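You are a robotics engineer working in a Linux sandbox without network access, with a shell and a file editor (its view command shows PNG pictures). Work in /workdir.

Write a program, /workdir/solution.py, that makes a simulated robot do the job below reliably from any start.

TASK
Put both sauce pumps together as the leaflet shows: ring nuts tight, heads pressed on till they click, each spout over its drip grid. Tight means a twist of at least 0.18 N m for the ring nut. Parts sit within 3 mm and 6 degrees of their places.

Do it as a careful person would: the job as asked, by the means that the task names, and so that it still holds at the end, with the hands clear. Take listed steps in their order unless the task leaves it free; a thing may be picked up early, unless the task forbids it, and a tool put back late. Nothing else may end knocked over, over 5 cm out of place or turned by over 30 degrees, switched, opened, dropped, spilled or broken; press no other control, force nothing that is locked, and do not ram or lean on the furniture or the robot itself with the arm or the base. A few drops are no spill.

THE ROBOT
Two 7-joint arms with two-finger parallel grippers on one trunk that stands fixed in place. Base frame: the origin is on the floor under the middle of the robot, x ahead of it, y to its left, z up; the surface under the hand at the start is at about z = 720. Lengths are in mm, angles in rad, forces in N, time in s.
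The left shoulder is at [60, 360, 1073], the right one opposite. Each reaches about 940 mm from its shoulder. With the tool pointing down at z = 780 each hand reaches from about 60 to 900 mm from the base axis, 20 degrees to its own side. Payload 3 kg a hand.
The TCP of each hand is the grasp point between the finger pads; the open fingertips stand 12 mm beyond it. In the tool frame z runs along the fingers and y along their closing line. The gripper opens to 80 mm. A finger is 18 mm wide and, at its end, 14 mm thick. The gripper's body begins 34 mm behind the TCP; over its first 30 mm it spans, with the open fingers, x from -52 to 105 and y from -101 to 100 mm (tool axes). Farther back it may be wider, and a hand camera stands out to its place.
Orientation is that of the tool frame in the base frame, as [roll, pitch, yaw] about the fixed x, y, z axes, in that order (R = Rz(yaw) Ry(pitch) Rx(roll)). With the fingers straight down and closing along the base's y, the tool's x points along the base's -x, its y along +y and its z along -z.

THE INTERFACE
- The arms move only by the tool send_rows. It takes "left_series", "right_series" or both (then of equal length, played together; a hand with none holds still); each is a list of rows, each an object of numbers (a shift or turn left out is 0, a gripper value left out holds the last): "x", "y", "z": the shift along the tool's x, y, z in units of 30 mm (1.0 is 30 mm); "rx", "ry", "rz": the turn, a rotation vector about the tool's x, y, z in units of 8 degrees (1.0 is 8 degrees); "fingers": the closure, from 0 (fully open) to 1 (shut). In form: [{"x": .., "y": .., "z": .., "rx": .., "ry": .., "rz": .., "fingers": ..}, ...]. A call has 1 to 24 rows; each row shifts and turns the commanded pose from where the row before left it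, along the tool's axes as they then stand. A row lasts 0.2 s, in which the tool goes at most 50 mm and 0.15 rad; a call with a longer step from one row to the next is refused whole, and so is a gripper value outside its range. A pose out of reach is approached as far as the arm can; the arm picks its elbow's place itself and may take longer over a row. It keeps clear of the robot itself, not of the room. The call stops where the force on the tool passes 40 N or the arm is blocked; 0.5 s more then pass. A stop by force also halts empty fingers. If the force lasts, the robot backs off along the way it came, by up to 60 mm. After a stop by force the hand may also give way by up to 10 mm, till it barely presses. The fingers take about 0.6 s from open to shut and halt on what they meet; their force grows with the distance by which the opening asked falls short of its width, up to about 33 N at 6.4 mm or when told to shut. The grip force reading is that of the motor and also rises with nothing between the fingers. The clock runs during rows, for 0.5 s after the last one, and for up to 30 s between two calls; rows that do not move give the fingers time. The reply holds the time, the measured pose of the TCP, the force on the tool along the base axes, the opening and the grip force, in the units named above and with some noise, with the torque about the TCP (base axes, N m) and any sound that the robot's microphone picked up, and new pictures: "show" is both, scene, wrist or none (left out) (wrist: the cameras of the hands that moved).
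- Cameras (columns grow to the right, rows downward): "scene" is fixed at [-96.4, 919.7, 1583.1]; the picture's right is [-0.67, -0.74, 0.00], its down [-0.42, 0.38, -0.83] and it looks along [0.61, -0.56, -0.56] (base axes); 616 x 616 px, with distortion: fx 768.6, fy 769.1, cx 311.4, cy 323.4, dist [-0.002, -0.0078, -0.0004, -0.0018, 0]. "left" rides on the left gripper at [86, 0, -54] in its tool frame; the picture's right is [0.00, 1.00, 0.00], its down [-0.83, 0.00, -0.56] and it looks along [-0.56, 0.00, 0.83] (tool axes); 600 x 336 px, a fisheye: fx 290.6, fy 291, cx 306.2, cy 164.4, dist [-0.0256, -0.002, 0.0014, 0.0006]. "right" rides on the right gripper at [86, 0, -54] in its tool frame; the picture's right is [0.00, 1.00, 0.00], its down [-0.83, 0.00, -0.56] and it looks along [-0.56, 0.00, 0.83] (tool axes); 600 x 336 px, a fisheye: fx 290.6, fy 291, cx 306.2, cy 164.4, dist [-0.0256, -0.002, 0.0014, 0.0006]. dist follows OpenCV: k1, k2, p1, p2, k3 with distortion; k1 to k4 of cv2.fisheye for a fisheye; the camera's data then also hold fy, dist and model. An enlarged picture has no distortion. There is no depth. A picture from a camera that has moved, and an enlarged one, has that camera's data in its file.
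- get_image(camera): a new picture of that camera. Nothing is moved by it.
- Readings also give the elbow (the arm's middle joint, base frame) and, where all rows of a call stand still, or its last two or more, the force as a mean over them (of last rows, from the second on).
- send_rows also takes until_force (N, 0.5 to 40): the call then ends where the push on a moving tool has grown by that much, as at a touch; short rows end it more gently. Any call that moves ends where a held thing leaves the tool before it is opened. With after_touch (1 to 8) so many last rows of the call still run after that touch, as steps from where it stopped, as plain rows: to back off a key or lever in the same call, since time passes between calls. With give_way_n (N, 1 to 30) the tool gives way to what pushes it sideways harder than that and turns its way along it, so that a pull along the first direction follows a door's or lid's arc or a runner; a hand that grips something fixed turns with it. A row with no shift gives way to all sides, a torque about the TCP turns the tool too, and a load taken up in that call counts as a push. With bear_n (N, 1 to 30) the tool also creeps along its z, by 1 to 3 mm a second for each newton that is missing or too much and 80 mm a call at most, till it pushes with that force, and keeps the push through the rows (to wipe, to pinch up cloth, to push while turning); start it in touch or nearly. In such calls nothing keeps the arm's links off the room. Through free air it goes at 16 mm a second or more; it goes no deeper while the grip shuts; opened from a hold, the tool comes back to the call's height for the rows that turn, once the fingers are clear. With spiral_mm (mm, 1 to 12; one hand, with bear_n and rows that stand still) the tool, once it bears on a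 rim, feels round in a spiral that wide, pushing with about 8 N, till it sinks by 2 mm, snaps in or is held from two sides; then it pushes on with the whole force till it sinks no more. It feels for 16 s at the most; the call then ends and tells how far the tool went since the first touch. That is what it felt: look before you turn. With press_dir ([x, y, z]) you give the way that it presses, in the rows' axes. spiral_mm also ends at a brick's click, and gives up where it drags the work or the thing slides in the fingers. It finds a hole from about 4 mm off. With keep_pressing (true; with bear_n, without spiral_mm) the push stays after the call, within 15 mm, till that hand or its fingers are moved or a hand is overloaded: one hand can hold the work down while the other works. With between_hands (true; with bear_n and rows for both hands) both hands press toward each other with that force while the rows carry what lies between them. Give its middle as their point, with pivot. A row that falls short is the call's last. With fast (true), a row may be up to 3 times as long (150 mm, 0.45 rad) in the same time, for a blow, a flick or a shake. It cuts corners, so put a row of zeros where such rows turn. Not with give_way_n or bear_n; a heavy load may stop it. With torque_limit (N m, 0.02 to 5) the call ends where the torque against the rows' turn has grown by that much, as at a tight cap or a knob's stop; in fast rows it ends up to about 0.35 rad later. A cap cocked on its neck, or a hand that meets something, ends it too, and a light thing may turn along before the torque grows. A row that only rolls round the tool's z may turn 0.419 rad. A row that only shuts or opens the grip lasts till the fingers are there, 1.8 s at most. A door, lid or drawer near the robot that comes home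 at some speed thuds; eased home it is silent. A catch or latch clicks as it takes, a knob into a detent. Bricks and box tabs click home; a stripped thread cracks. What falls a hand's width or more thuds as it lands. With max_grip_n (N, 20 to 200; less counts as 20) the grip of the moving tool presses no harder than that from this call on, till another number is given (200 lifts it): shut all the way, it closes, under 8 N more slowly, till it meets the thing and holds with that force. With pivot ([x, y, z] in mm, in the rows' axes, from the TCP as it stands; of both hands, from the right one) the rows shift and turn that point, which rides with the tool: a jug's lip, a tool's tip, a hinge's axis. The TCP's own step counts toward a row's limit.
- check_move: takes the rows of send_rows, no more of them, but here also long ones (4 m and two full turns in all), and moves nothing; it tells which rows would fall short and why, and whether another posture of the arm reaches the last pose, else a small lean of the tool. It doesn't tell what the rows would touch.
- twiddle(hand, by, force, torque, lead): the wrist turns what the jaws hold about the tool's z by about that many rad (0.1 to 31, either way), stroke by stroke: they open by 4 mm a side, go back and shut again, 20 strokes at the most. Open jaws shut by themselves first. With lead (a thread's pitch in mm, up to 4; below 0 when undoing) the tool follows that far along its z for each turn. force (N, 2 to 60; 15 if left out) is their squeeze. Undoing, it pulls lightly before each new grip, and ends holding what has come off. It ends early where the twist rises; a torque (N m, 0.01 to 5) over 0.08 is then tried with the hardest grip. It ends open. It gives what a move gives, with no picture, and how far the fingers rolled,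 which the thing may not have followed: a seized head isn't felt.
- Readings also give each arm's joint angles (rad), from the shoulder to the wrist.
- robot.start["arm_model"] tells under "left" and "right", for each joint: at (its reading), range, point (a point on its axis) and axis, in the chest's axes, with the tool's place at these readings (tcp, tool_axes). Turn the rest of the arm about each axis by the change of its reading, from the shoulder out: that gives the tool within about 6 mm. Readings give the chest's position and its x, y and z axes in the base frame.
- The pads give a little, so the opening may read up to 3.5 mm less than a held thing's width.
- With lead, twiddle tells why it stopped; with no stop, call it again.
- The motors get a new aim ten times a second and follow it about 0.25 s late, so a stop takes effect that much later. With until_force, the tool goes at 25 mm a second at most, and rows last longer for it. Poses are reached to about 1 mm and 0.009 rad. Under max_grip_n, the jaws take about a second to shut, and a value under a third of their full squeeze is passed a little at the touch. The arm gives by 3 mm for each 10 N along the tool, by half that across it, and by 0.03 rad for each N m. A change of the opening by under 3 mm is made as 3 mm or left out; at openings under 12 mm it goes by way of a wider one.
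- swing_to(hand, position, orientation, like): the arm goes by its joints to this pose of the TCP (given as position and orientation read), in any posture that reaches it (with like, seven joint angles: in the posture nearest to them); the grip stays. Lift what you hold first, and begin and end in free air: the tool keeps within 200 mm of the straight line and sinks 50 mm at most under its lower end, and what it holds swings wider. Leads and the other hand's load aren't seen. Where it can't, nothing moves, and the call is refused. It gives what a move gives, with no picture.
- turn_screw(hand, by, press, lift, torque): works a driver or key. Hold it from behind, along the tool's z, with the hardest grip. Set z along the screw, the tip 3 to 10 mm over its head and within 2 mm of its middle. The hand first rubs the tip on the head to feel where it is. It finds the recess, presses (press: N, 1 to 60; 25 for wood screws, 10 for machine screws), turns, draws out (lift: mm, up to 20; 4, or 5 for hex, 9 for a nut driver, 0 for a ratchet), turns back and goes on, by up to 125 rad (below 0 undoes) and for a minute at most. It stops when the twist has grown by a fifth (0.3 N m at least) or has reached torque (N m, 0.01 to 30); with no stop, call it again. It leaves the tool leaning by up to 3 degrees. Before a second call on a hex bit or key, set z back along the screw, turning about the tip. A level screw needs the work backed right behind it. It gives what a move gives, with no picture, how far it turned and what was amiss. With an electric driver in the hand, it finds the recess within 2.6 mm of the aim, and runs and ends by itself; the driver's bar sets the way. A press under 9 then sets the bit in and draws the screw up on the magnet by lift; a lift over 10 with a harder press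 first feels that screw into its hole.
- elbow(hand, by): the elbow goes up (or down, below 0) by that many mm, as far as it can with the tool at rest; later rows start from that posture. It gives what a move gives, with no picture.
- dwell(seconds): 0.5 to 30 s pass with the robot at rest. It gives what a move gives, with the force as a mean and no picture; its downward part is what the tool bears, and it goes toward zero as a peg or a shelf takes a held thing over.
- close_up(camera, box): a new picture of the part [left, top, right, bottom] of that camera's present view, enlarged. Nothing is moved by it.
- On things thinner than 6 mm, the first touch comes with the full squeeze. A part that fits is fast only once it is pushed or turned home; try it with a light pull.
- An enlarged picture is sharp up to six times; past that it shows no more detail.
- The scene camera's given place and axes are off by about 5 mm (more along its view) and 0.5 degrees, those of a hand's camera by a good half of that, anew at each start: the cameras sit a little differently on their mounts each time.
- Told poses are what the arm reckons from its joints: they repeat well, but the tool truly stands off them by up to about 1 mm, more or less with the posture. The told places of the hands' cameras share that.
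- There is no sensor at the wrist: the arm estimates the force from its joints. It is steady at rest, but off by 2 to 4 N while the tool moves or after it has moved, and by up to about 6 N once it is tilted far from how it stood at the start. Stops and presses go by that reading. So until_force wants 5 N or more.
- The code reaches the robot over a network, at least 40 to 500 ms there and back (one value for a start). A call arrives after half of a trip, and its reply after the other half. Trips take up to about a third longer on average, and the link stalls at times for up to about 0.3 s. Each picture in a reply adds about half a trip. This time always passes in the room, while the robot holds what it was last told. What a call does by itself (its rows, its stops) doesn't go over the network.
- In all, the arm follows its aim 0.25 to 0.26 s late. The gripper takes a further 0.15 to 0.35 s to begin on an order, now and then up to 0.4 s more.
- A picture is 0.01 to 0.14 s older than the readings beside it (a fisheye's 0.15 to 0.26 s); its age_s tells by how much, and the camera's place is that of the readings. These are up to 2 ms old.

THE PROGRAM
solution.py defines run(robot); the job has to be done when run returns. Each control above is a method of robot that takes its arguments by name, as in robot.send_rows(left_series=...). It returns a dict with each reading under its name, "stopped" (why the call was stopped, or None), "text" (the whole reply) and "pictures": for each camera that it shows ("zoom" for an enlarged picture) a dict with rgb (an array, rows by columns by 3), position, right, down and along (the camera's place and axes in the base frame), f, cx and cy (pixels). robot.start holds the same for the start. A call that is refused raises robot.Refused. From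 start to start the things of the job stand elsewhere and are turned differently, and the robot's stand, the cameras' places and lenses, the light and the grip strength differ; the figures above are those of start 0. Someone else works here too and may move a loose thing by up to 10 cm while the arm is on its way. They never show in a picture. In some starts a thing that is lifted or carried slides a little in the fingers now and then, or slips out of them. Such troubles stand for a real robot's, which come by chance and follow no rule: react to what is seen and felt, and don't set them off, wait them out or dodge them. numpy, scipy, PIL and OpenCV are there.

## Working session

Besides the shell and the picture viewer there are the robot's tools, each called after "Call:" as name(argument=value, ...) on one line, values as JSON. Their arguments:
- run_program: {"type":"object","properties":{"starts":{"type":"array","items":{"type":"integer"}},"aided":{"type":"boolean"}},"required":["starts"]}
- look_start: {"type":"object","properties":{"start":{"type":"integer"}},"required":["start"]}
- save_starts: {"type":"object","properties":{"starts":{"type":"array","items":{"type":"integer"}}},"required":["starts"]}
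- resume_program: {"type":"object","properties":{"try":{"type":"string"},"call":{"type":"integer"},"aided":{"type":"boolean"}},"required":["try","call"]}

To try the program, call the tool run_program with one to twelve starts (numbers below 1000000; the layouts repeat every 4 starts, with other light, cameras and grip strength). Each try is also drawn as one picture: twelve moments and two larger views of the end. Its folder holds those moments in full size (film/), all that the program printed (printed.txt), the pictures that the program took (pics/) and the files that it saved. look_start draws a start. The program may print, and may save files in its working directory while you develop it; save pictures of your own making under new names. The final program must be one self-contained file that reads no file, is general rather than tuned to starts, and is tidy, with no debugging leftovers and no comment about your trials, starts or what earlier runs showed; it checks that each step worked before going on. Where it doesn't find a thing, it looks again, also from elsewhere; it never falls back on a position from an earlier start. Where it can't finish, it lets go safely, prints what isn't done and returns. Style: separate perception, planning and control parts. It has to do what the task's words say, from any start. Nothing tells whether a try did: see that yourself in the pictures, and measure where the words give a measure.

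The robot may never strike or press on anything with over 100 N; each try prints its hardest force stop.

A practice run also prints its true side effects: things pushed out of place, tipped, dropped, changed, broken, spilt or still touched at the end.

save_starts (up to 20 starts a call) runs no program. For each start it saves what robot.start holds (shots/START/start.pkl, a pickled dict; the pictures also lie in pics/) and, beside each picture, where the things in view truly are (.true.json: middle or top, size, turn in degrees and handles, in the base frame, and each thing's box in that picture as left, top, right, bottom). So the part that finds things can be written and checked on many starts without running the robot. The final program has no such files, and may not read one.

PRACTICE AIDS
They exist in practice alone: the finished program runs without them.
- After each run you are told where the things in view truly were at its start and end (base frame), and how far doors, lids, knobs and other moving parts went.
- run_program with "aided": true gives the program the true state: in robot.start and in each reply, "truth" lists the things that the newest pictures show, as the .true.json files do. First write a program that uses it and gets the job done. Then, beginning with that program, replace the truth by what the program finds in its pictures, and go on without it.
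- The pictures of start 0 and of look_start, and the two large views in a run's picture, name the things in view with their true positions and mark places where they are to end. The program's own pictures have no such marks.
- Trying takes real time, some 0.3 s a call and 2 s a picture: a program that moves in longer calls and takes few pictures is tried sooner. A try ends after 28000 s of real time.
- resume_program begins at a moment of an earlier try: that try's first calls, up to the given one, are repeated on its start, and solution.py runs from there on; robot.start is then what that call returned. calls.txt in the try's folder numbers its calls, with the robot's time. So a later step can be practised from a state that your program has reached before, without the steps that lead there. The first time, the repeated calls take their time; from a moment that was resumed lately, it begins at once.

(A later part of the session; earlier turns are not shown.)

```bash
cd /workdir; head -c 29000 src/e_planning.py
```

```text
# ======================================================================================
# PLANNING 1: the leaflet
# ======================================================================================


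@dataclass(eq=False)
class Step:
    """A step of the leaflet. Its heights are those of the part's foot above the station's."""

    name: str
    kinds: dict          # the kind of part for each sauce
    guide: str           # what the part is lined up on
    datum: str           # what its place is checked against
    mouth: float         # where it begins to go in or on
    stop: float          # how far the hand takes it down
    rest: float          # where it ends
    lands: bool = True   # whether it is felt to land at the stop; if not, it is let fall from there
    fastened: bool = False
    x: float = WELL_X


def either(kind):
    return dict.fromkeys(SAUCE_TINTS, kind)


LEAFLET = [Step("drip grid", either(GRID), "station", "station", 15, 11, 8, lands=False, x=SEAT_X),
           Step("lid", either(LID), "station", "station", 92, 85, 85),
           Step("barrel", either(BARREL), "lid", "lid", 116, 36, 36),
           Step("ball", either(BALL), "barrel", "barrel", 128, 128, 38, lands=False),
           Step("spring", either(SPRING), "barrel", "barrel", 128, 99, 43, lands=False),
           Step("plunger", PLUNGERS, "barrel", "barrel", 128, 96, 93, lands=False),
           Step("ring nut", either(NUT), "plunger", "lid", 171, 114, 106.5, fastened=True),
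           Step("collar", either(COLLAR), "plunger", "ring nut", 171, 132.5, 132.5),
           Step("head", HEADS, "plunger", "ring nut", 171, 165.5, 157.5, fastened=True)]


class Pump:
    """One side of the station, with the colour of its sauce, the parts fitted there so far and the steps yet to do."""

    def __init__(self, station, side, tint):
        self.side, self.tint, self.parts, self.to_do = side, tint, {"station": station}, list(LEAFLET)

    def seat(self, step, height):
        return np.array([step.x, self.side * WELL_Y, height])

    def pose(self, step, height, base):
        """The pose of a step's part at a height, facing the station's front, reckoned from a part that is fitted."""
        turn = base.pose.R if base.kind is STATION else self.parts["station"].pose.R
        return Pose(base.pose.p + turn @ (self.seat(step, height) - base.seat), turn @ about("z", 180))


# ======================================================================================
# PLANNING 2: reach, clearance, grasps, viewpoints and places to hand a part over
# ======================================================================================

FINGER_PLAY = 5.0
YAW_STEP = 10
TRANSFER_COST = 4.0
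FITTING_CARE = 1.5
SWING_SAG = 65.0
CARRY_GAP, CARRY_HEIGHT = 20.0, 30.0
WRIST_RADIUS, EASY_REACH = 55.0, 790.0
BETWEEN_ARMS = (640, 0)


def tool_rotation(yaw, tilt):
    """Fingers down; a positive tilt points them along the yaw and lowers the camera."""
    return about("z", yaw) @ about("y", -tilt) @ np.diag([-1.0, 1.0, -1.0])


@functools.lru_cache(maxsize=None)
def shoving_rotations():
    return np.array([tool_rotation(yaw, tilt) for yaw in range(0, 360, 5) for tilt in range(-55, 56, 5)])


def near_hand(*openings):
    """Points on the fingers at these openings, and on as much of the palm as a part between them might touch."""
    points = np.vstack([finger_shape(round(opening)).skin(8.0) for opening in openings] + [PALM.skin(20.0)])
    return points[np.linalg.norm(points, axis=1) < 130]


def placed(points, positions, rotations):
    """The points of a body at each of many poses."""
    return np.matmul(points.astype(np.float32), rotations.astype(np.float32).transpose(0, 2, 1)) + positions[:, None]


class Arm:
    """Where an arm reaches and in which posture, from the robot's model of it."""

    def __init__(self, start, side):
        model = start["arm_model"][side]
        joints = np.array(model["point"], float)
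        hand, spindle = model["tcp"] - joints[5], np.array(model["axis"][6])
        self.sign = 1 if side == "left" else -1
        self.shoulder = start["chest position"] + joints[1] @ np.array(start["chest axes"])
        self.upper, self.fore = np.linalg.norm(joints[3] - joints[1]), np.linalg.norm(joints[5] - joints[3])
        self.length, self.offset = abs(hand @ spindle), np.linalg.norm(np.cross(hand, spindle))
        self.ranges = np.degrees(model["range"])

    def wrist(self, positions, rotations):
        """The wrist's place from the shoulder, and the last joint's angle (degrees)."""
        axis, back = rotations[..., 2], -rotations[..., 0]
        flange = positions - self.length * axis - self.shoulder
        outward = unit(flange - (flange * axis).sum(-1, keepdims=True) * axis)
        twist = self.sign * np.degrees(np.arctan2((np.cross(back, outward) * axis).sum(-1), (back * outward).sum(-1)))
        middle = self.ranges[6].mean()
        return flange - self.offset * outward, middle + wrap(twist - middle)

    def underside(self, positions, rotations):
        """For each of many poses, points under the wrist and the end of the forearm."""
        wrist = self.wrist(positions, rotations)[0]
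        across = unit(np.cross(rotations[..., 2], wrist))
        points = [wrist + side * across - back * unit(wrist)
                  for side in range(-90, 91, 30) for back in (-30, 10, 50, 110)]
        return self.shoulder + np.stack(points, -2) - WRIST_RADIUS * UP

    def slack(self, positions, rotations):
        """How far (mm) the arm is from being stretched straight."""
        return self.upper + self.fore - np.linalg.norm(self.wrist(positions, rotations)[0], axis=-1)

    def joints(self, positions, rotations):
        """Joint angles (degrees) near those that reach the poses with the elbow up."""
        wrist, twist = self.wrist(positions, rotations)
        distance = np.linalg.norm(wrist, axis=-1)
        span = np.clip(distance, abs(self.upper - self.fore) + 1, self.upper + self.fore - 1)
        at_shoulder = np.arccos((self.upper ** 2 + span ** 2 - self.fore ** 2) / (2 * self.upper * span))
        at_elbow = np.arccos((self.upper ** 2 + self.fore ** 2 - span ** 2) / (2 * self.upper * self.fore))
        lean = np.arccos(wrist[..., 2] / distance) - at_shoulder - 0.255
        bend = math.pi - at_elbow + 0.467
        tilt = np.arctan2((rotations[..., 2] * unit(wrist * [1, 1, 0])).sum(-1), -rotations[..., 2, 2])
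        heading, none = -self.sign * np.arctan2(wrist[..., 1], wrist[..., 0]), np.zeros_like(lean)
        nod = math.pi - lean - bend - tilt
        return np.degrees(np.stack([heading, lean, none, bend, none, nod, np.radians(twist)], -1))

    def strain(self, positions, rotations, rise=0.0):
        """The cost of tool poses, and of rising from them; infinite beyond reach."""
        slack = np.minimum(self.slack(positions, rotations), self.slack(positions + rise * UP, rotations))
        joints = self.joints(positions, rotations)
        spare = np.minimum(joints - self.ranges[:, 0], self.ranges[:, 1] - joints)[..., 5:].min(-1)
        cost = (20 / np.maximum(slack, 1)) ** 2 + (joints[..., 6] / 130) ** 2 + (12 / np.maximum(spare, 1)) ** 2
        return np.where((slack > 4) & (spare > 10), cost, np.inf)

    def within_reach(self, pose):
        """The pose, drawn in towards the shoulder as far as needed."""
        while self.slack(pose.p, pose.R) < 4:
            pose = pose.shifted(2 * unit((self.shoulder - pose.p) * [1, 1, 0]))
        return pose

    def halfway(self, start, end):
        """An upright pose between two others, on the way round that the last joint has to take."""
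        twist = np.mean([self.wrist(pose.p, pose.R)[1] for pose in (start, end)])
        poses = [Pose((start.p + end.p) / 2 + 40 * UP, tool_rotation(yaw, 0)) for yaw in range(0, 360, YAW_STEP)]
        return self.within_reach(min(poses, key=lambda pose: abs(self.wrist(pose.p, pose.R)[1] - twist)))


class Relief:
    """Distances from whatever stands on the bench, each thing taken as solid from its top down."""

    LAYER, LAYERS, FAR = 2.0, 120, 60

    def __init__(self, scene, *without):
        self.base, self.heights = scene.height, scene.heights(scene.bodies(*without), scene.ground)
        self.top = self.base + self.heights[self.heights > scene.ground].max(initial=CLUTTER_HEIGHT)
        self.mishaps = scene.mishaps

    def distances(self):
        """Layer by layer, the distances sideways and in any direction."""
        beside, around = [], []
        for layer in range(self.LAYERS):
            free = (self.heights <= layer * self.LAYER).astype(np.uint8)
            gaps = (cv2.distanceTransform(free, cv2.DIST_L2, 3) - 0.5) * MAP_CELL
            beside.append(np.clip(gaps, 0, self.FAR if layer else 0).astype(np.uint8))
            around.append(np.minimum(beside[-1], around[-1] + int(self.LAYER)) if layer else beside[-1])
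        return np.array(beside), np.array(around)

    def off_mat(self):
        """A map of the distances from the mat."""
        return ndimage.distance_transform_edt(self.heights < 0) * MAP_CELL

    def clearance(self, points, sideways=False):
        """The smallest distance of each row of points."""
        layers = np.clip((points[..., 2] - self.base) / self.LAYER + 0.45, 0, self.LAYERS - 1).astype(np.int32)
        return self.distances[0 if sideways else 1][(layers, *map_cells(points))].min(-1).astype(float)

    def crowding(self, arm, positions, rotations, opening):
        """The cost of hand poses for their nearness to things; infinite if they would touch."""
        fingers = self.clearance(placed(finger_shape(round(opening)).skin(6.0), positions, rotations), sideways=True)
        palm = self.clearance(placed(PALM.skin(11.0), positions, rotations))
        wrist = self.clearance(arm.underside(positions, rotations))
        cost = sum((wanted / np.maximum(gap, 0.1)) ** 2 for gap, wanted in ((fingers, 5), (palm, 10), (wrist, 25)))
        return np.where((fingers >= 2) & (palm >= 4) & (wrist >= 15), cost, np.inf)

    def hiding(self, point, eyes):
        """For each eye, how much (0 to 1) the things round a point stand in the way of seeing it."""
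        rays = point + unit(eyes - point)[:, None] * np.arange(24, 130, 4)[:, None]
        return np.clip(1 - self.clearance(rays) / 15, 0, 1)

    def reserve(self, points):
        """Marks the mat under and round the points as taken."""
        taken = np.zeros(MAP_SIZE, bool)
        taken[map_cells(points)] = True
        self.heights[ndimage.binary_dilation(taken, iterations=12) & (self.heights <= 0)] = 0.5


class Grasps:
    """The ways to hold a kind of part, as tool poses in its frame, in rows of one yaw each.

    Parts are held by their tops; one that has toppled can also be held low, at its waist."""

    def __init__(self, kind):
        self.kind, flat = kind, len(kind.widths) > 1
        self.yaw_step = 90 if flat else YAW_STEP
        yaws, offsets = np.arange(0, 360, self.yaw_step), (0, -5, 5, -10, 10) if flat else (0, -4, 4, -7, 7, -10, 10)
        tilts = [(tilt, False) for tilt in range(-60, 61, 5)]
        tilts += list(itertools.product((-90, -75, 75, 90), (False, True))) * (bool(kind.falls) and not kind.flip)
        ways = [(yaw, tilt, low, offset) for yaw, (tilt, low), offset in itertools.product(yaws, tilts, offsets)]
        self.rows, self.rotations = len(yaws), np.array([tool_rotation(yaw, tilt) for yaw, tilt, _, _ in ways])
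        yaws, tilts, low, offsets = np.array(ways).T
        self.steep = tilts > kind.steepest
        self.widths = np.where(low, kind.waist or kind.widths[0], np.array(kind.widths)[yaws // 90 % len(kind.widths)])
        heading, lean = np.radians(yaws), np.radians(np.abs(tilts))
        heights = kind.floor + FINGERTIP * np.cos(lean) + kind.ledge * np.sin(lean) - low * kind.shape.height / 2
        self.positions = np.c_[offsets * np.cos(heading), offsets * np.sin(heading), heights]
        self.costs, shortfall = (tilts / 30) ** 2 + (offsets / (10 if flat else 7)) ** 2, -offsets * np.sign(tilts)
        self.costs[(shortfall < 0) | (shortfall > 4 + np.abs(tilts) * (0.4 if flat else 0.1))] = np.inf
        for width in np.unique(self.widths):
            hand = near_hand(width + 4, width + 2 * FINGER_PLAY)
            which = np.flatnonzero(np.isfinite(self.costs) & (self.widths == width))
            touching = kind.shape.distance(placed(hand, self.positions[which], self.rotations[which])).min(1) < 1.5
            self.costs[which[touching]] = np.inf

    @staticmethod
    @functools.lru_cache(maxsize=None)
    def of(kind):
        return Grasps(kind)

    def pose(self, index):
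        return Pose(self.positions[index], self.rotations[index])

    def site_costs(self, arm, pose, relief, wanted=True):
        """The cost of each grasp with the part at this pose."""
        pose = pose.at_height(max(pose.p[2], relief.base))
        positions, rotations = pose.apply(self.positions), pose.R @ self.rotations
        allowed = np.isfinite(self.costs) & wanted & (rotations[:, 2, 2] < -0.45)
        costs = np.where(allowed, arm.strain(positions, rotations, rise=90), np.inf)
        for width in np.unique(self.widths):
            which = np.flatnonzero(np.isfinite(costs) & (self.widths == width))
            costs[which] += relief.crowding(arm, positions[which], rotations[which], width + 2 * FINGER_PLAY)
            costs[which] += 4 * relief.hiding(Part(self.kind, pose).crown, positions[which] + rotations[which] @ LENS)
        for mishap in relief.mishaps:
            near = np.linalg.norm(positions - mishap.p, axis=1) < 40
            costs += 4 * near * np.exp((np.einsum("nij,ij->n", rotations, mishap.R) - 3) / 0.15)
        return costs

    def blindness(self):
        """The cost of each grasp for seeing the part's way in at the picture's border, behind the part or edge-on."""
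        lenses = self.positions + self.rotations @ LENS
        sights = np.einsum("ni,nij->nj", -8 * UP - lenses, self.rotations)
        angles = np.degrees(np.arctan2(-sights[:, 0], sights[:, 2]))
        aside = np.hypot(lenses[:, 0], lenses[:, 1]) - self.kind.shape.skin()[:, 1].max()
        return (np.maximum(20 - angles, 0) / 4) ** 2 + (np.maximum(35 - aside, 0) / 10) ** 2 + 5 * self.steep

    def fitting_costs(self, arm, goal, relief):
        """The cost of each grasp with the part at its goal, over the whole stroke if it is screwed down there."""
        costs = FITTING_CARE * self.site_costs(arm, goal.pose, relief).reshape(self.rows, -1)
        stroke = [np.roll(costs, turn, 0) for turn in range(self.kind.stroke // self.yaw_step + 1)]
        return np.max(stroke, axis=0).ravel() + self.blindness()

    def turns(self):
        """By how many rows the part can be turned and look the same."""
        return range(0, self.rows, max(self.kind.period // self.yaw_step, 1))

    def best_turn(self, costs):
        """For each grasp, the least of the costs over the turns that leave the part looking the same."""
        rolled = np.array([np.roll(costs.reshape(self.rows, -1), -turn, 0).ravel() for turn in self.turns()])
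        return rolled.min(0), np.array(self.turns())[rolled.argmin(0)] * self.yaw_step


def depth_of_grasp(part, tool):
    """How far below a part's top the fingertips are."""
    return part.crown[2] - tool.apply(finger_shape(round(part.kind.widths[0])).skin(10.0))[:, 2].min()


# A goal is where a part is to go, with the fitted parts that the hand need not avoid there.
Goal = namedtuple("Goal", "pose passed")
# A transfer's way is to carry the part, to pass it to the other hand, to tip it over or to haul it along the mat.
Transfer = namedtuple("Transfer", "cost hand part grasp width goal way", defaults=["carry"])


def plan_transfer(hand, part, source_costs, goal, goal_costs):
    """The best way for a hand to take a part to a goal, given what each grasp costs at either end."""
    grasps = Grasps.of(part.kind)
    goal_costs, turns = grasps.best_turn(goal_costs)
    costs = source_costs + goal_costs + grasps.costs
    best = int(costs.argmin())
    turned = goal @ Pose(R=about("z", turns[best]))
    return Transfer(costs[best], hand, part, grasps.pose(best), grasps.widths[best], turned)


def plan_to_spot(hand, part, costs, spot, relief):
    """The best transfer between a spot on the mat and a place where the grasps have these costs."""
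    grasps = Grasps.of(part.kind)
    wanted = np.isfinite(grasps.best_turn(costs)[0])
    return plan_transfer(hand, part, costs, spot, grasps.site_costs(hand.arm, spot, relief, wanted))


def cheapest(transfers):
    return min(transfers, key=lambda transfer: transfer.cost, default=None)


def route_cost(route):
    return sum(transfer.cost for transfer in route) + TRANSFER_COST * (len(route) - 1)


def free_spots(kind, relief, count, stance=Pose()):
    """Poses on the bare mat with room for a part in that stance, spread out; roomy ones between the arms come first."""
    skin, spots = stance.apply(kind.shape.skin(5.0)), []
    bare = ndimage.distance_transform_edt(relief.heights == 0) * MAP_CELL
    level = ndimage.distance_transform_edt(relief.heights <= 0) * MAP_CELL
    borne = (level if kind is LID else bare) > 3
    places = map_points(relief.base).reshape(*MAP_SIZE, 3)[::2, ::2][bare[::2, ::2] > 8 + 0.12 * kind.shape.extent]
    for yaw in (150, 180, 210) if stance.lean else range(0, kind.period, 15) if kind.period else [0]:
        turned = skin @ about("z", yaw).T
        foot = turned[skin[:, 2] < 0.5][::3]
        left = places[borne[map_cells(places[:, None] + foot)].all(1)]
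        room = relief.clearance(left[:, None] + turned[::4] + 2 * UP, sideways=True)
        worth = np.minimum(room, 45) - 0.05 * np.linalg.norm(left[:, :2] - BETWEEN_ARMS, axis=1)
        pose = Pose(R=about("z", yaw)) @ stance
        spots += [(value, pose.shifted(place)) for value, place, gap in zip(worth, left, room) if gap >= 4]
    chosen = []
    for _, spot in best_first(spots):
        if len(chosen) < count and all(spot.distance(other) > 25 for other in chosen):
            chosen.append(spot)
    return chosen


def plan_route(hands, part, goal, relief):
    """The transfers that take a part to its goal: one, or two with a new grip on the mat between them."""
    grasps = Grasps.of(part.kind)
    sources = {hand: grasps.site_costs(hand.arm, part.pose, relief) for hand in hands}
    arrivals = {hand: grasps.fitting_costs(hand.arm, goal, relief) for hand in hands}
    route = [cheapest(plan_transfer(hand, part, sources[hand], goal.pose, arrivals[hand]) for hand in hands)]
    finisher = min(hands, key=lambda hand: arrivals[hand].min())
    least = min((costs + grasps.costs).min() for costs in sources.values()) + (arrivals[finisher] + grasps.costs).min()
    if least + TRANSFER_COST + 1 < route_cost(route):
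        for spot in free_spots(part.kind, relief, 12):
            first = cheapest(plan_to_spot(hand, part, sources[hand], spot, relief) for hand in hands)
            if first.cost + TRANSFER_COST < route_cost(route):
                second = plan_to_spot(finisher, part, arrivals[finisher], spot, relief)
                route = min(route, [first, second], key=route_cost)
    return route


def plan_laying(hands, part, goal, relief):
    """The route for a toppled part, which may begin by laying it down with its top towards the robot."""
    route = plan_route(hands, part, goal, relief)
    if route_cost(route) > 8 * TRANSFER_COST:
        sources = {hand: Grasps.of(part.kind).site_costs(hand.arm, part.pose, relief) for hand in hands}
        for spot in free_spots(part.kind, relief, 3, part.kind.stances[-1]):
            first = cheapest(plan_to_spot(hand, part, sources[hand], spot, relief) for hand in hands)
            if first.cost < route_cost(route):
                route = min(route, [first] + plan_route(hands, Part(part.kind, spot), goal, relief), key=route_cost)
    return route


def sideways(hand):
    """The turn that takes a hand from pointing down to pointing at the other one."""
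    return about("x", -90 * hand.arm.sign)


def plan_turning(hands, part, relief):
    """The transfers by which a hand takes an upside-down part by its foot and the other, in the air, by its top.

    Their fingers are crosswise."""
    grasps, flip = Grasps.of(part.kind), part.kind.flip
    crosswise = np.isfinite(np.roll(grasps.costs, len(grasps.costs) // 4))
    costs = {hand: grasps.site_costs(hand.arm, part.pose @ flip, relief, crosswise) + grasps.costs for hand in hands}
    giver, taker = sorted(hands, key=lambda hand: costs[hand].min())
    first = costs[giver].argmin()
    by_foot = flip @ grasps.pose(first)
    second = np.argmax(giver.arm.sign * grasps.rotations[:, :, 0] @ by_foot.R[:, 1] - 9 * grasps.costs)
    by_top = grasps.pose(second)
    meeting = Pose((*BETWEEN_ARMS, relief.top + 110), sideways(taker) @ tool_rotation(0, 0)) @ by_top.inverse()
    return [Transfer(costs[giver][first], giver, part, by_foot, grasps.widths[first], meeting, "pass"),
            Transfer(TRANSFER_COST, taker, part, by_top, grasps.widths[second], meeting, "pass")]


def plan_shove(hands, part, relief, tips, shift, line=np.zeros(3)):
    """The best way to shift the open hand from astride a part, with its fingertips level with a point.

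    Their closing line is the given one, if any."""
    best = Transfer(np.inf, hands[0], part, Pose(), FULL_OPENING, part.pose.shifted(shift))
    swept = np.vstack([part.outline() + share * shift + 5 * UP for share in (0.4, 0.7, 1)])
    before, after = relief.off_mat[map_cells(part.middle + np.outer([0, 1], shift))]
    if relief.clearance(swept, sideways=True) < 3 or after > before:
        return best
    rotations = shoving_rotations()
    rotations = rotations[np.abs(rotations[:, :, 1] @ line) >= 0.98 * np.linalg.norm(line)]
    positions, outline = tips - FINGERTIP * rotations[:, :, 2], near_hand(FULL_OPENING)
    for hand in hands:
        costs = 8 * (1 + rotations[:, 2, 2]) + hand.arm.strain(positions, rotations, rise=60)
        which = np.flatnonzero(costs < best.cost)
        for offset in (0 * shift, shift):
            costs[which] += relief.crowding(hand.arm, positions[which] + offset, rotations[which], FULL_OPENING)
        for index in sorted(which[costs[which] < best.cost], key=costs.__getitem__):
            grasp = part.pose.inverse() @ Pose(positions[index], rotations[index])
            if part.shape.distance(grasp.apply(outline)).min() > 3:
                best = best._replace(cost=costs[index], hand=hand, grasp=grasp)
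                break
    return best


def plan_tipping(hands, part, relief):
    """The push that tips a squat part from its side onto its foot, and passes just over it once it stands."""
    tips, forward = part.pose.apply(part.shape.height / 2 * UP), unit(-part.pose.axis * [1, 1, 0])
    tips[2] = relief.base + part.shape.height + 5
    shove = plan_shove(hands, part, relief, tips, 60 * forward, forward)
    return [shove._replace(cost=shove.cost + 2 * TRANSFER_COST, way="tip")]


def plan_haul(hands, part, relief):
    """The pull that draws a fallen part towards the robot, pinched in whatever way the fingers get round it."""
    shoulder = min((hand.arm.shoulder for hand in hands), key=lambda point: np.linalg.norm(point - part.middle))
    inward, hauls = unit((shoulder - part.middle) * [1, 1, 0]), []
    for turn, share in itertools.product((0, 35, -35, 70, -70), (0.5, 0.2, 0.8)):
        tips = part.pose.apply(share * part.shape.height * UP)
        shove = plan_shove(hands, part, relief, tips, 70 * about("z", turn) @ inward)
        hauls.append(shove._replace(cost=shove.cost + 10 * TRANSFER_COST + (turn / 25) ** 2, way="haul"))
    return [cheapest(hauls)]


def plan_any_route(hands, part, goal, relief):
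    """The route of a part in any stance; for one that has fallen, it may be just a first step that sets it right."""
    if part.upright:
        return plan_route(hands, part, goal, relief)
    if part.kind.flip:
        route = (plan_tipping if part.on_side else plan_turning)(hands, part, relief)
    else:
        route = plan_laying(hands, part, goal, relief)
    if route_cost(route) > 10 * TRANSFER_COST:
        route = min(route, plan_haul(hands, part, relief), key=route_cost)
    return route


def plan_aside(hands, scene, neighbour, route):
    """A transfer that sets a part down out of the way of a route."""
    grasps, relief = Grasps.of(neighbour.kind), Relief(scene, neighbour)
    for transfer in route:
        relief.reserve(transfer.goal.apply(transfer.part.shape.skin(5.0)))
        for pose in (transfer.part.pose, transfer.goal):
            tool = pose @ transfer.grasp
            limb = np.vstack([tool.apply(PALM.skin(11.0)), transfer.hand.arm.underside(tool.p, tool.R) - 30 * UP])
            relief.reserve(limb[limb[:, 2] < neighbour.crown[2] + 15])
    sources = {hand: grasps.site_costs(hand.arm, neighbour.pose, relief) for hand in hands}
    return cheapest(plan_to_spot(hand, neighbour, sources[hand], spot, relief)
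                    for spot in free_spots(neighbour.kind, relief, 6) for hand in hands)


def plan_move(hands, scene, part, goal):
    """The transfers that take a part to its goal, after any that set hindering neighbours aside.

    Their cost is infinite if there is no way."""
    route = plan_any_route(hands, part, goal, Relief(scene, part, *goal.passed))
    loose = [other for other in scene.parts if other is not part and not other.fitted and not other.kind.stand]
    loose.sort(key=lambda other: min(other.pose.distance(part.pose), other.pose.distance(goal.pose)))
    for group in [[other] for other in loose[:5]] + [loose[:2], loose[:4]]:
        if route_cost(route) > (3 + len(group)) * TRANSFER_COST:
            freed = plan_any_route(hands, part, goal, Relief(scene, part, *group, *goal.passed))
            if route_cost(freed) + len(group) * (TRANSFER_COST + 1) < route_cost(route):
                asides = [plan_aside(hands, scene, neighbour, freed) for neighbour in group]
                route = min(route, asides + freed, key=route_cost) if all(asides) else route
    return route


def hand_cost(hand, tool, relief):
    """The cost of one pose of a hand that is about to let go."""
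    crowding = relief.crowding(hand.arm, tool.p[None], tool.R[None], hand.gape)[0]
    return float(hand.arm.strain(tool.p, tool.R, rise=60) + crowding)


def plan_put_back(hand, scene, origin):
    """Where to stand the load as it now lies in the hand: where it came from, or on a free spot."""
    kind, relief = hand.load.kind, Relief(scene, hand.load)
    spots = [origin] + ([] if kind.stand else free_spots(kind, relief, 6))
    goals = [spot @ Pose(R=about("z", yaw)) for spot in spots for yaw in range(0, 360, kind.period or 20)]
    return min(goals, key=lambda goal: hand_cost(hand, hand.holding(goal), relief) + goal.distance(origin) / 100
               + goal.angle(origin) / 100)


@functools.lru_cache(maxsize=None)
def looking_poses():
    """Tool poses about a point that have it in the camera's picture, with the directions and lengths of their sight."""
    positions, rotations, sights, spans = [], [], [], []
    for yaw, tilt in itertools.product(range(0, 360, YAW_STEP), range(-40, 21, 10)):
        turn = tool_rotation(yaw, tilt)
        for angle, span in itertools.product(np.radians([20, 30, 40]), (150, 190, 240, 300, 380)):
            sight = turn @ [-math.sin(angle), 0, math.cos(angle)]
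            positions.append(-span * sight - turn @ LENS)
            rotations.append(turn)
            sights.append(sight)
            spans.append(span)
    return np.array(positions), np.array(rotations), np.array(sights), np.array(spans)


def plan_look(arm, point, relief, like, slant=30.0, span=190, avoid=(), hang=FINGERTIP):
    """A tool pose that sees a point from about that slant and span, and not along the sights to avoid.

    like is the rotation that it should keep near to."""
    offsets, rotations, sights, spans = looking_poses()
    positions = point + offsets
    slants = np.degrees(np.arccos(np.minimum(-sights[:, 2], 1)))
    turn = np.degrees(np.arccos(np.clip((np.einsum("nij,ij->n", rotations, like) - 1) / 2, -1, 1)))
    costs = arm.strain(positions, rotations) + (np.log(spans / span) / 0.4) ** 2 + turn / 30
    costs += ((slants - slant) / (3 + slant / 2)) ** 2
    for sight in avoid:
        costs += 25 * np.exp((sights @ sight - 1) / 0.08)
    costs[positions[:, 2] - hang < relief.base + TALLEST_PART + 10] = np.inf
    best = np.argsort(costs)[:400]
    hand = np.vstack([finger_shape(round(FULL_OPENING)).skin(10.0), PALM.skin(20.0)])
    room = relief.clearance(placed(hand, positions[best], rotations[best]) - (hang - FINGERTIP) * UP)
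    room = np.minimum(room, relief.clearance(arm.underside(positions[best], rotations[best])))
    surface = np.append(point[:2], max(point[2], relief.base + relie
```

```bash
cd /workdir; tail -c +29001 src/e_planning.py; cat src/f_control.py src/g_bench.py
```

```text
f.heights[map_cells(point)]))
    costs = costs[best] + np.where(room < 20, np.inf, 0) + 12 * relief.hiding(surface, surface - sights[best])
    index = best[costs.argmin()]
    return Pose(positions[index], rotations[index]) if np.isfinite(costs.min()) else None


def sweep(start, end, turn, bow):
    """Poses from start to end that turn by so many degrees about the upright and bow sideways by so much."""
    unturned, side = end.turned(about("z", -turn), end.p), np.cross(UP, unit((end.p - start.p) * [1, 1, 0]))
    count = math.ceil(max((start.distance(end) + abs(bow)) / 24, (abs(turn) + start.angle(unturned)) / 6, 1))
    poses = [(share, start.towards(unturned, share)) for share in np.linspace(0, 1, count + 1)]
    return [pose.turned(about("z", share * turn), pose.p).shifted(4 * share * (1 - share) * bow * side)
            for share, pose in poses]


def plan_carry(arm, relief, start, end, points):
    """The poses by which a loaded hand that fills the points keeps low and over the near, bare mat; or none."""
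    tops = ndimage.maximum_filter(relief.heights, int(2 * CARRY_GAP / MAP_CELL) + 1)
    littered = ndimage.distance_transform_edt((relief.heights >= 0) & (relief.heights < 1)) * MAP_CELL < 35
    least, ways = relief.base + np.maximum(tops + CARRY_GAP, CARRY_HEIGHT), [(np.inf, [])]
    turn = wrap(end.yaw - start.yaw)
    for turn, bow in itertools.product((turn, turn - math.copysign(360, turn)), range(-120, 121, 30)):
        poses = sweep(start, end, turn, bow)
        positions, rotations = np.array([pose.p for pose in poses]), np.array([pose.R for pose in poses])
        cloud = np.hstack([placed(points, positions, rotations), arm.underside(positions, rotations)])
        heights = positions[:, 2] + (least[map_cells(cloud)] - cloud[..., 2]).max(1)
        heights[[0, -1]] = np.maximum(heights[[0, -1]], [start.p[2], end.p[2]])
        apart = np.abs(np.subtract.outer(*[np.arange(len(poses))] * 2))
        positions[:, 2] = (heights - 25 * np.maximum(apart - 1, 0)).max(1)
        jumps = np.abs(np.diff(arm.wrist(positions, rotations)[1])).max() > 30
        if np.isfinite(arm.strain(positions, rotations)).all() and not jumps:
            cells = map_cells(positions)
            remote = np.linalg.norm((positions - arm.shoulder)[:, :2], axis=1) > EASY_REACH
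            hazard = 4 * littered[cells].sum() + 8 * (relief.heights[cells] < 0).sum() + 16 * remote.sum()
            cost = positions[:, 2].mean() + 2 * len(poses) + hazard
            ways.append((cost, [Pose(*pose) for pose in zip(positions, rotations)] + [end]))
    return min(ways, key=lambda way: way[0])[1]


def plan_way(arm, relief, start, end, points):
    """The two poses between which a hand that fills the points has to swing on its way; none if it can go straight."""
    poses = [start.towards(end, share) for share in np.linspace(0, 1, 12)]
    cloud = np.array([pose.apply(points) for pose in poses])
    if start.distance(end) < 200 and start.angle(end) < 50:
        room = relief.clearance(cloud)
        if room.min() >= min(15, max(min(room[0], room[-1]) - 1, 4)):
            return []
    height = relief.top + SWING_SAG + max(pose.p[2] - held[:, 2].min() for pose, held in zip(poses, cloud))
    return [arm.within_reach(pose.raised(max(height - pose.p[2], 0))) for pose in (start, end)]


# ======================================================================================
# CONTROL 1: one hand
# ======================================================================================

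ROWS_PER_CALL, SHIFT_UNIT, TURN_UNIT = 24, 30.0, math.radians(8)
TOUCH_FORCE, LIGHT_GRIP, FULL_GRIP, SQUEEZE = 7.0, 20, 200, 4.5


class Setback(Exception):
    """Something has not gone as planned, and the step has to be taken up anew."""


class Slip(Setback):
    """The load has left the fingers."""


class Refusal(Setback):
    """The robot has refused a call."""


def row_between(start, end):
    step = start.inverse() @ end
    values = np.r_[step.p / SHIFT_UNIT, rotation_vector(step.R) / TURN_UNIT]
    return dict(zip(("x", "y", "z", "rx", "ry", "rz"), values.tolist()))


class Hand:
    """An arm with its gripper, its camera and the part that it holds (load, at hold in the tool's frame).

    pose is where the tool is read to be, aim where it is reckoned to have been sent; gape is how far the
    fingers were last opened, grip how far apart they were when they last shut."""

    def __init__(self, robot, side):
        self.robot, self.side, self.arm = robot, side, Arm(robot.start, side)
        self.load, self.hold, self.slipped, self.parked, self.clicked = None, None, False, False, False
        self.read(robot.start)
        self.aim, self.gape, self.grip = self.pose, FULL_OPENING, 0.0
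        picture = robot.start["pictures"][side]
        told = self.pose.inverse() @ camera_pose(picture)
        self.lens, self.mount = Pose(LENS, told.R), Pose(told.p - LENS)
        self.focal, self.centre = picture["f"], np.array([picture["cx"], picture["cy"]])
        self.frame = np.array(np.shape(picture["rgb"])[1::-1])

    def read(self, reply):
        names = "position", "orientation", "grip_width", "contact_force", "moment"
        position, orientation, self.opening, force, moment = (reply[f"{self.side}_{name}"] for name in names)
        self.pose = Pose(position, Rotation.from_euler("xyz", orientation).as_matrix())
        self.force, self.moment = np.array(force), np.array(moment)
        self.clicked |= any(sound in reply["text"].partition("heard")[2] for sound in ("snap", "click"))
        if self.load:
            self.load.pose = self.pose @ self.hold

    def order(self, control, **arguments):
        """Calls one of the robot's motions and returns why it was stopped, if it was."""
        try:
            reply = control(**arguments)
        except self.robot.Refused as refusal:
            raise Refusal(f"the {self.side} arm refused a move: {refusal}") from refusal
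        self.read(reply)
        if self.load and not self.slipped and (self.opening < self.grip - 2 or "left the tool" in reply["text"]):
            self.aim, self.slipped = self.pose, True
            raise Slip(f"the {self.load.kind.name} slipped out of the fingers")
        return reply["stopped"]

    def send(self, rows, **options):
        return self.order(self.robot.send_rows, **{self.side + "_series": rows}, **options)

    def follow(self, poses, **options):
        """Takes the tool through the poses, a row for each."""
        for first in range(0, len(poses), ROWS_PER_CALL):
            leg = [self.aim] + poses[first:first + ROWS_PER_CALL]
            stopped = self.send([row_between(start, end) for start, end in zip(leg, leg[1:])], **options)
            drifted = stopped or options or self.pose.distance(leg[-1]) > 3
            self.aim = self.pose if drifted else leg[-1].towards(self.pose, 0.35)
            if stopped:
                return stopped
        return None

    def glide(self, goals, step=30.0, **options):
        """Goes straight from pose to pose, by up to that many millimetres a row."""
        poses = []
        for start, end in zip([self.aim] + goals, goals):
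            count = math.ceil(max(start.distance(end) / step, start.angle(end) / 6.5, 1))
            poses += [start.towards(end, (row + 1) / count) for row in range(count)]
        return self.follow(poses, **options)

    def move(self, *goals):
        """Goes straight from pose to pose through free air."""
        if self.glide(list(goals), 36):
            raise Setback(f"the {self.side} hand met something on its way")

    def trim(self, goal, tolerance=0.6):
        """Goes to a pose and corrects what the arm's friction leaves over, unless the tool bears on something."""
        free = self.force
        for _ in range(3):
            off = self.pose.distance(goal) > tolerance or self.pose.angle(goal) > 0.6 * tolerance
            if off and np.linalg.norm(self.force - free) < TOUCH_FORCE:
                self.move(goal)
        if self.pose.distance(goal) > 4 or self.pose.angle(goal) > 3:
            raise Setback(f"the {self.side} hand does not get where it is sent")

    def feel(self, goal, step=2.0, force=TOUCH_FORCE):
        """Creeps towards a pose and returns whether it touched something."""
        return bool(self.glide([goal], step, until_force=force))

    def press(self, force, rows=1, **options):
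        """Bears straight down with that force."""
        self.send([{}] * rows, bear_n=force, press_dir=(-self.pose.R[2]).tolist(), **options)
        self.aim = self.pose

    def orbit(self, start, end, centre, pace, **options):
        """Goes from one pose to another round the upright through centre, by so many degrees a row."""
        turn = wrap(end.yaw - start.yaw)
        shares = np.linspace(0, 1, math.ceil(abs(turn) / pace - 0.01) + 1)[1:]
        return self.follow([start.turned(about("z", share * turn), centre) for share in shares], **options)

    def swing(self, goal, splits=2):
        """Goes by the joints to a pose, in the arm's best posture; in halves, if they find no way there at once."""
        self.parked, like = False, np.radians(self.arm.joints(goal.p, goal.R)).tolist()
        try:
            stopped = self.order(self.robot.swing_to, hand=self.side, position=goal.p.tolist(), like=like,
                                 orientation=Rotation.from_matrix(goal.R).as_euler("xyz").tolist())
        except Refusal:
            if not splits:
                return self.move(goal)
            self.swing(self.arm.halfway(self.pose, goal), splits - 1)
            return self.swing(goal, splits - 1)
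        self.aim = self.pose if stopped else goal
        if stopped:
            raise Setback(f"the {self.side} hand met something on its way")

    def settle(self):
        for _ in range(4):
            before = self.pose
            self.send([{}])
            if self.pose.distance(before) < 0.25:
                return

    def open(self, gape):
        self.load, self.slipped, self.gape = None, False, min(gape, FULL_OPENING)
        if abs(self.opening - self.gape) > 1.5:
            self.send([{"fingers": 1 - self.gape / FULL_OPENING}])

    def shut(self, width, force=None):
        """Grips something of that width: with a given force, or else by shutting just enough to hold it."""
        least = 0 if force else width - SQUEEZE
        self.send([{"fingers": 1 - least / FULL_OPENING}], max_grip_n=force or FULL_GRIP)
        self.grip = self.opening
        if abs(self.grip - width) > SQUEEZE - 1.3:
            raise Setback(f"the {self.side} fingers shut to {self.grip:.0f} mm on a part of {width:.0f} mm")

    def regrip(self):
        """Shuts a little further, which gives away fingers that a stop has halted as their load slipped out."""
        self.send([{"fingers": 1 - (self.grip - SQUEEZE) / FULL_OPENING}])

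    def pinch(self):
        """Shuts lightly on whatever is between the fingers."""
        self.send([{"fingers": 1}], max_grip_n=LIGHT_GRIP)

    def grab(self, part, width):
        """Grips a part, which draws it to the middle between the fingers."""
        self.shut(width)
        self.carry(part)
        self.hold = self.hold.shifted([0, -self.hold.p[1], 0])

    def carry(self, part):
        """Takes note of where the part lies in the hand."""
        self.load, self.hold = part, self.pose.inverse() @ part.pose

    def holding(self, pose):
        """The tool's pose that has the load at this pose."""
        return pose @ self.hold.inverse()

    def outline(self):
        """Points on the hand and its load, in the tool's frame."""
        points = [finger_shape(round(self.opening)).skin(10.0), PALM.skin(20.0)]
        return np.vstack(points + ([self.hold.apply(self.load.shape.skin(8.0))] if self.load else []))

    def photograph(self, points=None):
        """An enlarged view of the points, or of the whole middle of the camera's picture."""
        self.settle()
        middle, half = self.frame / 2, self.frame[1] / 2
        if points is not None:
            local = (self.pose @ self.mount @ self.lens).local(points)
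            angles = np.arctan2(np.linalg.norm(local[:, :2], axis=1), local[:, 2])
            pixels = np.clip(self.centre + self.focal * angles[:, None] * unit(local[:, :2]), 0, self.frame)
            half = min(max(np.ptp(pixels, axis=0).max() / 2 + 8, self.frame[0] / 12), half)
            middle = np.clip((pixels.min(0) + pixels.max(0)) / 2, half, self.frame - half)
        reply = self.robot.close_up(camera=self.side, box=[int(edge) for edge in (*(middle - half), *(middle + half))])
        return View(reply["pictures"]["zoom"], self.pose, self.opening, self.mount)


# ======================================================================================
# CONTROL 2: looking at, taking and bringing things
# ======================================================================================

REST_PLACE = np.array([430.0, 450.0, 1060.0])
SURVEY = {"right": [((740, -100, 730), 400, 0, -10), ((770, 90, 750), 400, 30, 12), ((740, -60, 730), 400, -25, 5)],
          "left": [((730, 30, 740), 400, -20, 0), ((780, 190, 770), 350, 35, 18), ((760, 190, 750), 380, 0, -14),
                   ((780, 220, 770), 350, -45, 8), ((750, 470, 730), 400, 0, -10), ((750, 470, 730), 400, 28, 8)]}
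SURVEY_TURNS = (0, 30, -30, 15, -15)


class Bench:
    """Both hands at work on the scene. origin is where the last part was picked up, target the tool's pose
    for the work in hand."""

    def __init__(self, robot):
        self.hands, self.scene = [Hand(robot, "right"), Hand(robot, "left")], Scene()
        self.origin = self.target = None

    def go(self, hand, goal):
        """Takes a hand to a pose, over whatever stands between."""
        if self.scene.ground is None:
            return hand.swing(goal)
        trip, hand.parked = (hand.arm, Relief(self.scene, hand.load), hand.pose, goal, hand.outline()), False
        way = plan_carry(*trip) if hand.load else []
        note("carry", len(way), np.array([hand.load and (pose @ hand.hold).p[2] - self.scene.height for pose in way[::3]]).round()) if hand.load else 0  #dev
        if way:
            return hand.move(*way)
        way = plan_way(*trip)
        if way:
            if hand.pose.distance(way[0]) > 3:
                hand.move(way[0])
            hand.swing(way[1])
        if hand.pose.distance(goal) > 3 or not way:
            hand.move(goal)

    def park(self, hand):
        if not hand.parked:
            self.go(hand, Pose(REST_PLACE * [1, hand.arm.sign, 1], tool_rotation(0, 0)))
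            hand.parked = True

    def travel(self, hand, goal):
        """Takes a hand to a pose with the other one out of the way."""
        self.park(self.hands[hand is self.hands[0]])
        self.go(hand, goal)

    def look_at(self, hand, point, like=None, **wishes):
        """Brings a hand to where its camera sees the point."""
        like = hand.pose.R if like is None else like
        pose = plan_look(hand.arm, point, Relief(self.scene, hand.load), like, **wishes)
        if pose is None:
            raise Setback(f"the {hand.side} camera has no way to look at a part")
        self.travel(hand, pose)

    def look_round(self, hand, turn):
        """Views of the hand's share of the bench, from a series of poses turned by so many degrees."""
        views = []
        for point, span, yaw, tilt in SURVEY[hand.side]:
            attitude = tool_rotation(yaw + turn, tilt)
            self.travel(hand, Pose(point - attitude @ (LENS + span * hand.lens.axis), attitude))
            views.append(hand.photograph())
        return views

    def survey(self):
        """Looks the bench over with both cameras till everything is found, and returns the last views."""
        for turn in SURVEY_TURNS:
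            views = []
            for hand in self.hands:
                own = self.look_round(hand, turn)
                if not turn:
                    align_on_fingers(own, hand.opening)
                views += own
            self.scene.discover(views, [(hand.mount, Pose(hand.mount.p)) for hand in self.hands])
            note("survey", [kind.name for kind, _ in self.scene.missing()], self.scene.height, views)  #dev
            if not self.scene.missing():
                break
        return views

    def seek(self, turn):
        """Looks for what is missing: from several sides where it was last seen, then all over the bench.

        Doubtful sightings count only once there is nowhere else to look."""
        scene, views, found = self.scene, [], []
        near, scene.last_seen = scene.last_seen, None
        while near is not None and scene.missing() and len(views) < 4:
            hand = min(self.hands, key=lambda hand: np.linalg.norm(near - hand.arm.shoulder) + 60 * hand.parked)
            self.look_at(hand, near, span=340, avoid=[unit(near - view.camera.p) for view in views])
            views.append(hand.photograph())
            if len(views) > 1:
                found = scene.recover(views, near[:2] - 130, near[:2] + 130)
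        if scene.missing():
            views, (low, high) = [view for hand in self.hands for view in self.look_round(hand, turn)], scene.area
            scene.admit(found + scene.recover(views, low - [0, 100], high + [40, 100]))

    def confirm(self, part, view, reach):
        """Corrects a standing part's pose from a view, if it is within reach of where it is thought to be."""
        before = part.pose
        score = find_standing(part, view, self.scene, reach)
        note("confirm", part, view, self.scene.bodies(), before, score)  #dev
        if score < part.kind.sure - 0.1:
            self.scene.forget(part)
            raise Setback(f"the {part.kind.name} is not where it was")
        if part.pose.angle(before) > 90:
            raise Setback(f"the {part.kind.name} lies the other way up")

    def straddle(self, transfer):
        """Brings the open fingers round a part."""
        hand, part = transfer.hand, transfer.part
        self.target = part.pose @ transfer.grasp
        self.look_at(hand, part.middle, self.target.R, span=240)
        self.confirm(part, hand.photograph(), 5)
        hand.open(transfer.width + 2 * FINGER_PLAY)
        rise = depth_of_grasp(part, part.pose @ transfer.grasp) + 20
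        self.travel(hand, (part.pose @ transfer.grasp).raised(rise))
        self.confirm(part, hand.photograph(part.outline()), 3)
        grasp = part.pose @ transfer.grasp
        hand.trim(grasp.raised(rise - 10), 1.0)
        if hand.feel(grasp, 4.0):
            self.scene.forget(part)
            raise Setback(f"the fingers met something beside the {part.kind.name}")

    def take(self, transfer):
        """Picks a part up."""
        hand, part = transfer.hand, transfer.part
        self.straddle(transfer)
        self.origin = part.pose
        try:
            hand.trim(part.pose @ transfer.grasp, 0.8)
            hand.grab(part, transfer.width)
        except Setback:
            self.scene.forget(part)
            raise
        hand.move(hand.pose.raised(30))

    def check_load(self, hand, view, reach):
        """Corrects where the load lies in the hand, if the view shows enough of it."""
        part = hand.load
        if view.exposure(part, self.scene.bodies()) > 0.3:
            before = part.pose  #dev
            score = find_in_hand(part, view, self.scene.bodies(part), reach)  #dev
            find_in_hand(part, view, self.scene.bodies(part), reach)  #final
            note("in hand", part, view, self.scene.bodies(), before, score)  #dev
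            hand.carry(part)

    def let_go(self, hand, part):
        """Opens the fingers a little and draws them up clear of the part."""
        hand.open(hand.gape)
        hand.move(hand.pose.raised(max(depth_of_grasp(part, hand.pose), 10) + 25))

    def set_down(self, hand, spot):
        """Stands the load on a spot."""
        part, self.target = hand.load, hand.holding(spot)
        self.travel(hand, hand.holding(spot.raised(25)))
        self.check_load(hand, hand.photograph(part.outline()), 9)
        hand.trim(hand.holding(spot.raised(6)), 0.7)
        hand.feel(hand.holding(spot.raised(-4)), 1.0)
        self.let_go(hand, part)
        part.pose = spot
        self.confirm(part, hand.photograph(part.outline()), 5)

    def shove(self, transfer):
        """Tips a part over or hauls it along, and looks where it has come to lie."""
        hand, part, shift, lift = transfer.hand, transfer.part, transfer.goal.p - transfer.part.pose.p, 0
        self.straddle(transfer)
        self.scene.forget(part)
        if transfer.way == "haul":
            hand.pinch()
            lift = 5
        start, end = hand.aim, hand.aim.shifted(shift)
        hand.glide([start.raised(lift), end.raised(lift), end], 4.0, until_force=TOUCH_FORCE)
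        self.let_go(hand, part)
        self.seek(0)

    def turn_over(self, giving, taking):
        """Passes an upside-down part from hand to hand in the air, and stands it on the mat."""
        giver, taker, part, ways = giving.hand, taking.hand, giving.part, {}
        taker.open(taking.width + 2 * FINGER_PLAY)
        self.take(giving)
        for transfer in (giving, taking):
            hand, tool = transfer.hand, transfer.goal @ transfer.grasp
            outward = np.array([0, 100.0 * hand.arm.sign, 0])
            ways[hand] = [Pose(tool.p + 2 * outward, sideways(hand).T @ tool.R), tool.shifted(outward)]
            self.go(hand, ways[hand][0])
        try:
            giver.move(ways[giver][1], giving.goal @ giving.grasp)
            taker.move(ways[taker][1])
            self.check_load(giver, giver.photograph(part.outline()), 9)
            taker.trim(part.pose @ taking.grasp @ Pose(-40 * UP))
            if taker.feel(part.pose @ taking.grasp, 4.0):
                raise Setback(f"the fingers met something beside the {part.kind.name}")
            taker.grab(part, taking.width)
            self.origin = self.origin @ part.kind.flip
            giver.open(giver.gape)
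        finally:
            for hand in sorted(ways, key=lambda hand: hand.load is not None):
                if not hand.load:
                    hand.open(hand.gape)
                hand.move(*ways[hand][::-1])
        self.set_down(taker, plan_put_back(taker, self.scene, self.origin))

    def fetch(self, kind, goal):
        """Takes up a part of that kind in a way that suits the goal, and returns that transfer."""
        for _ in range(8):
            routes = {part: plan_move(self.hands, self.scene, part, goal) for part in self.scene.loose(kind)}
            if not routes:
                raise Setback(f"no {kind.name} is to be seen")
            part, route = min(routes.items(), key=lambda item: route_cost(item[1]))
            note("route", route)  #dev
            if not np.isfinite(route_cost(route)):
                self.scene.forget(part)
                break
            if route[0].way == "pass":
                self.turn_over(*route)
            elif route[0].way != "carry":
                self.shove(route[0])
            else:
                self.take(route[0])
                if len(route) == 1:
                    return route[0]
                self.set_down(route[0].hand, route[0].goal)
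        raise Setback(f"there is no way to bring the {kind.name} to its place")

    def free_hands(self):
        """Draws the hands up out of the work and puts back what they hold."""
        for hand in self.hands:
            if hand.slipped:
                self.scene.forget(hand.load)
            if hand.slipped or not hand.load:
                hand.open(hand.gape)
            rise = min(Relief(self.scene, hand.load).top + 10 - hand.pose.apply(hand.outline())[:, 2].min(), 100)
            if rise > 0:
                hand.move(hand.arm.within_reach(hand.pose.raised(rise)))
            if hand.load:
                hand.regrip()
                self.set_down(hand, plan_put_back(hand, self.scene, self.origin))
```

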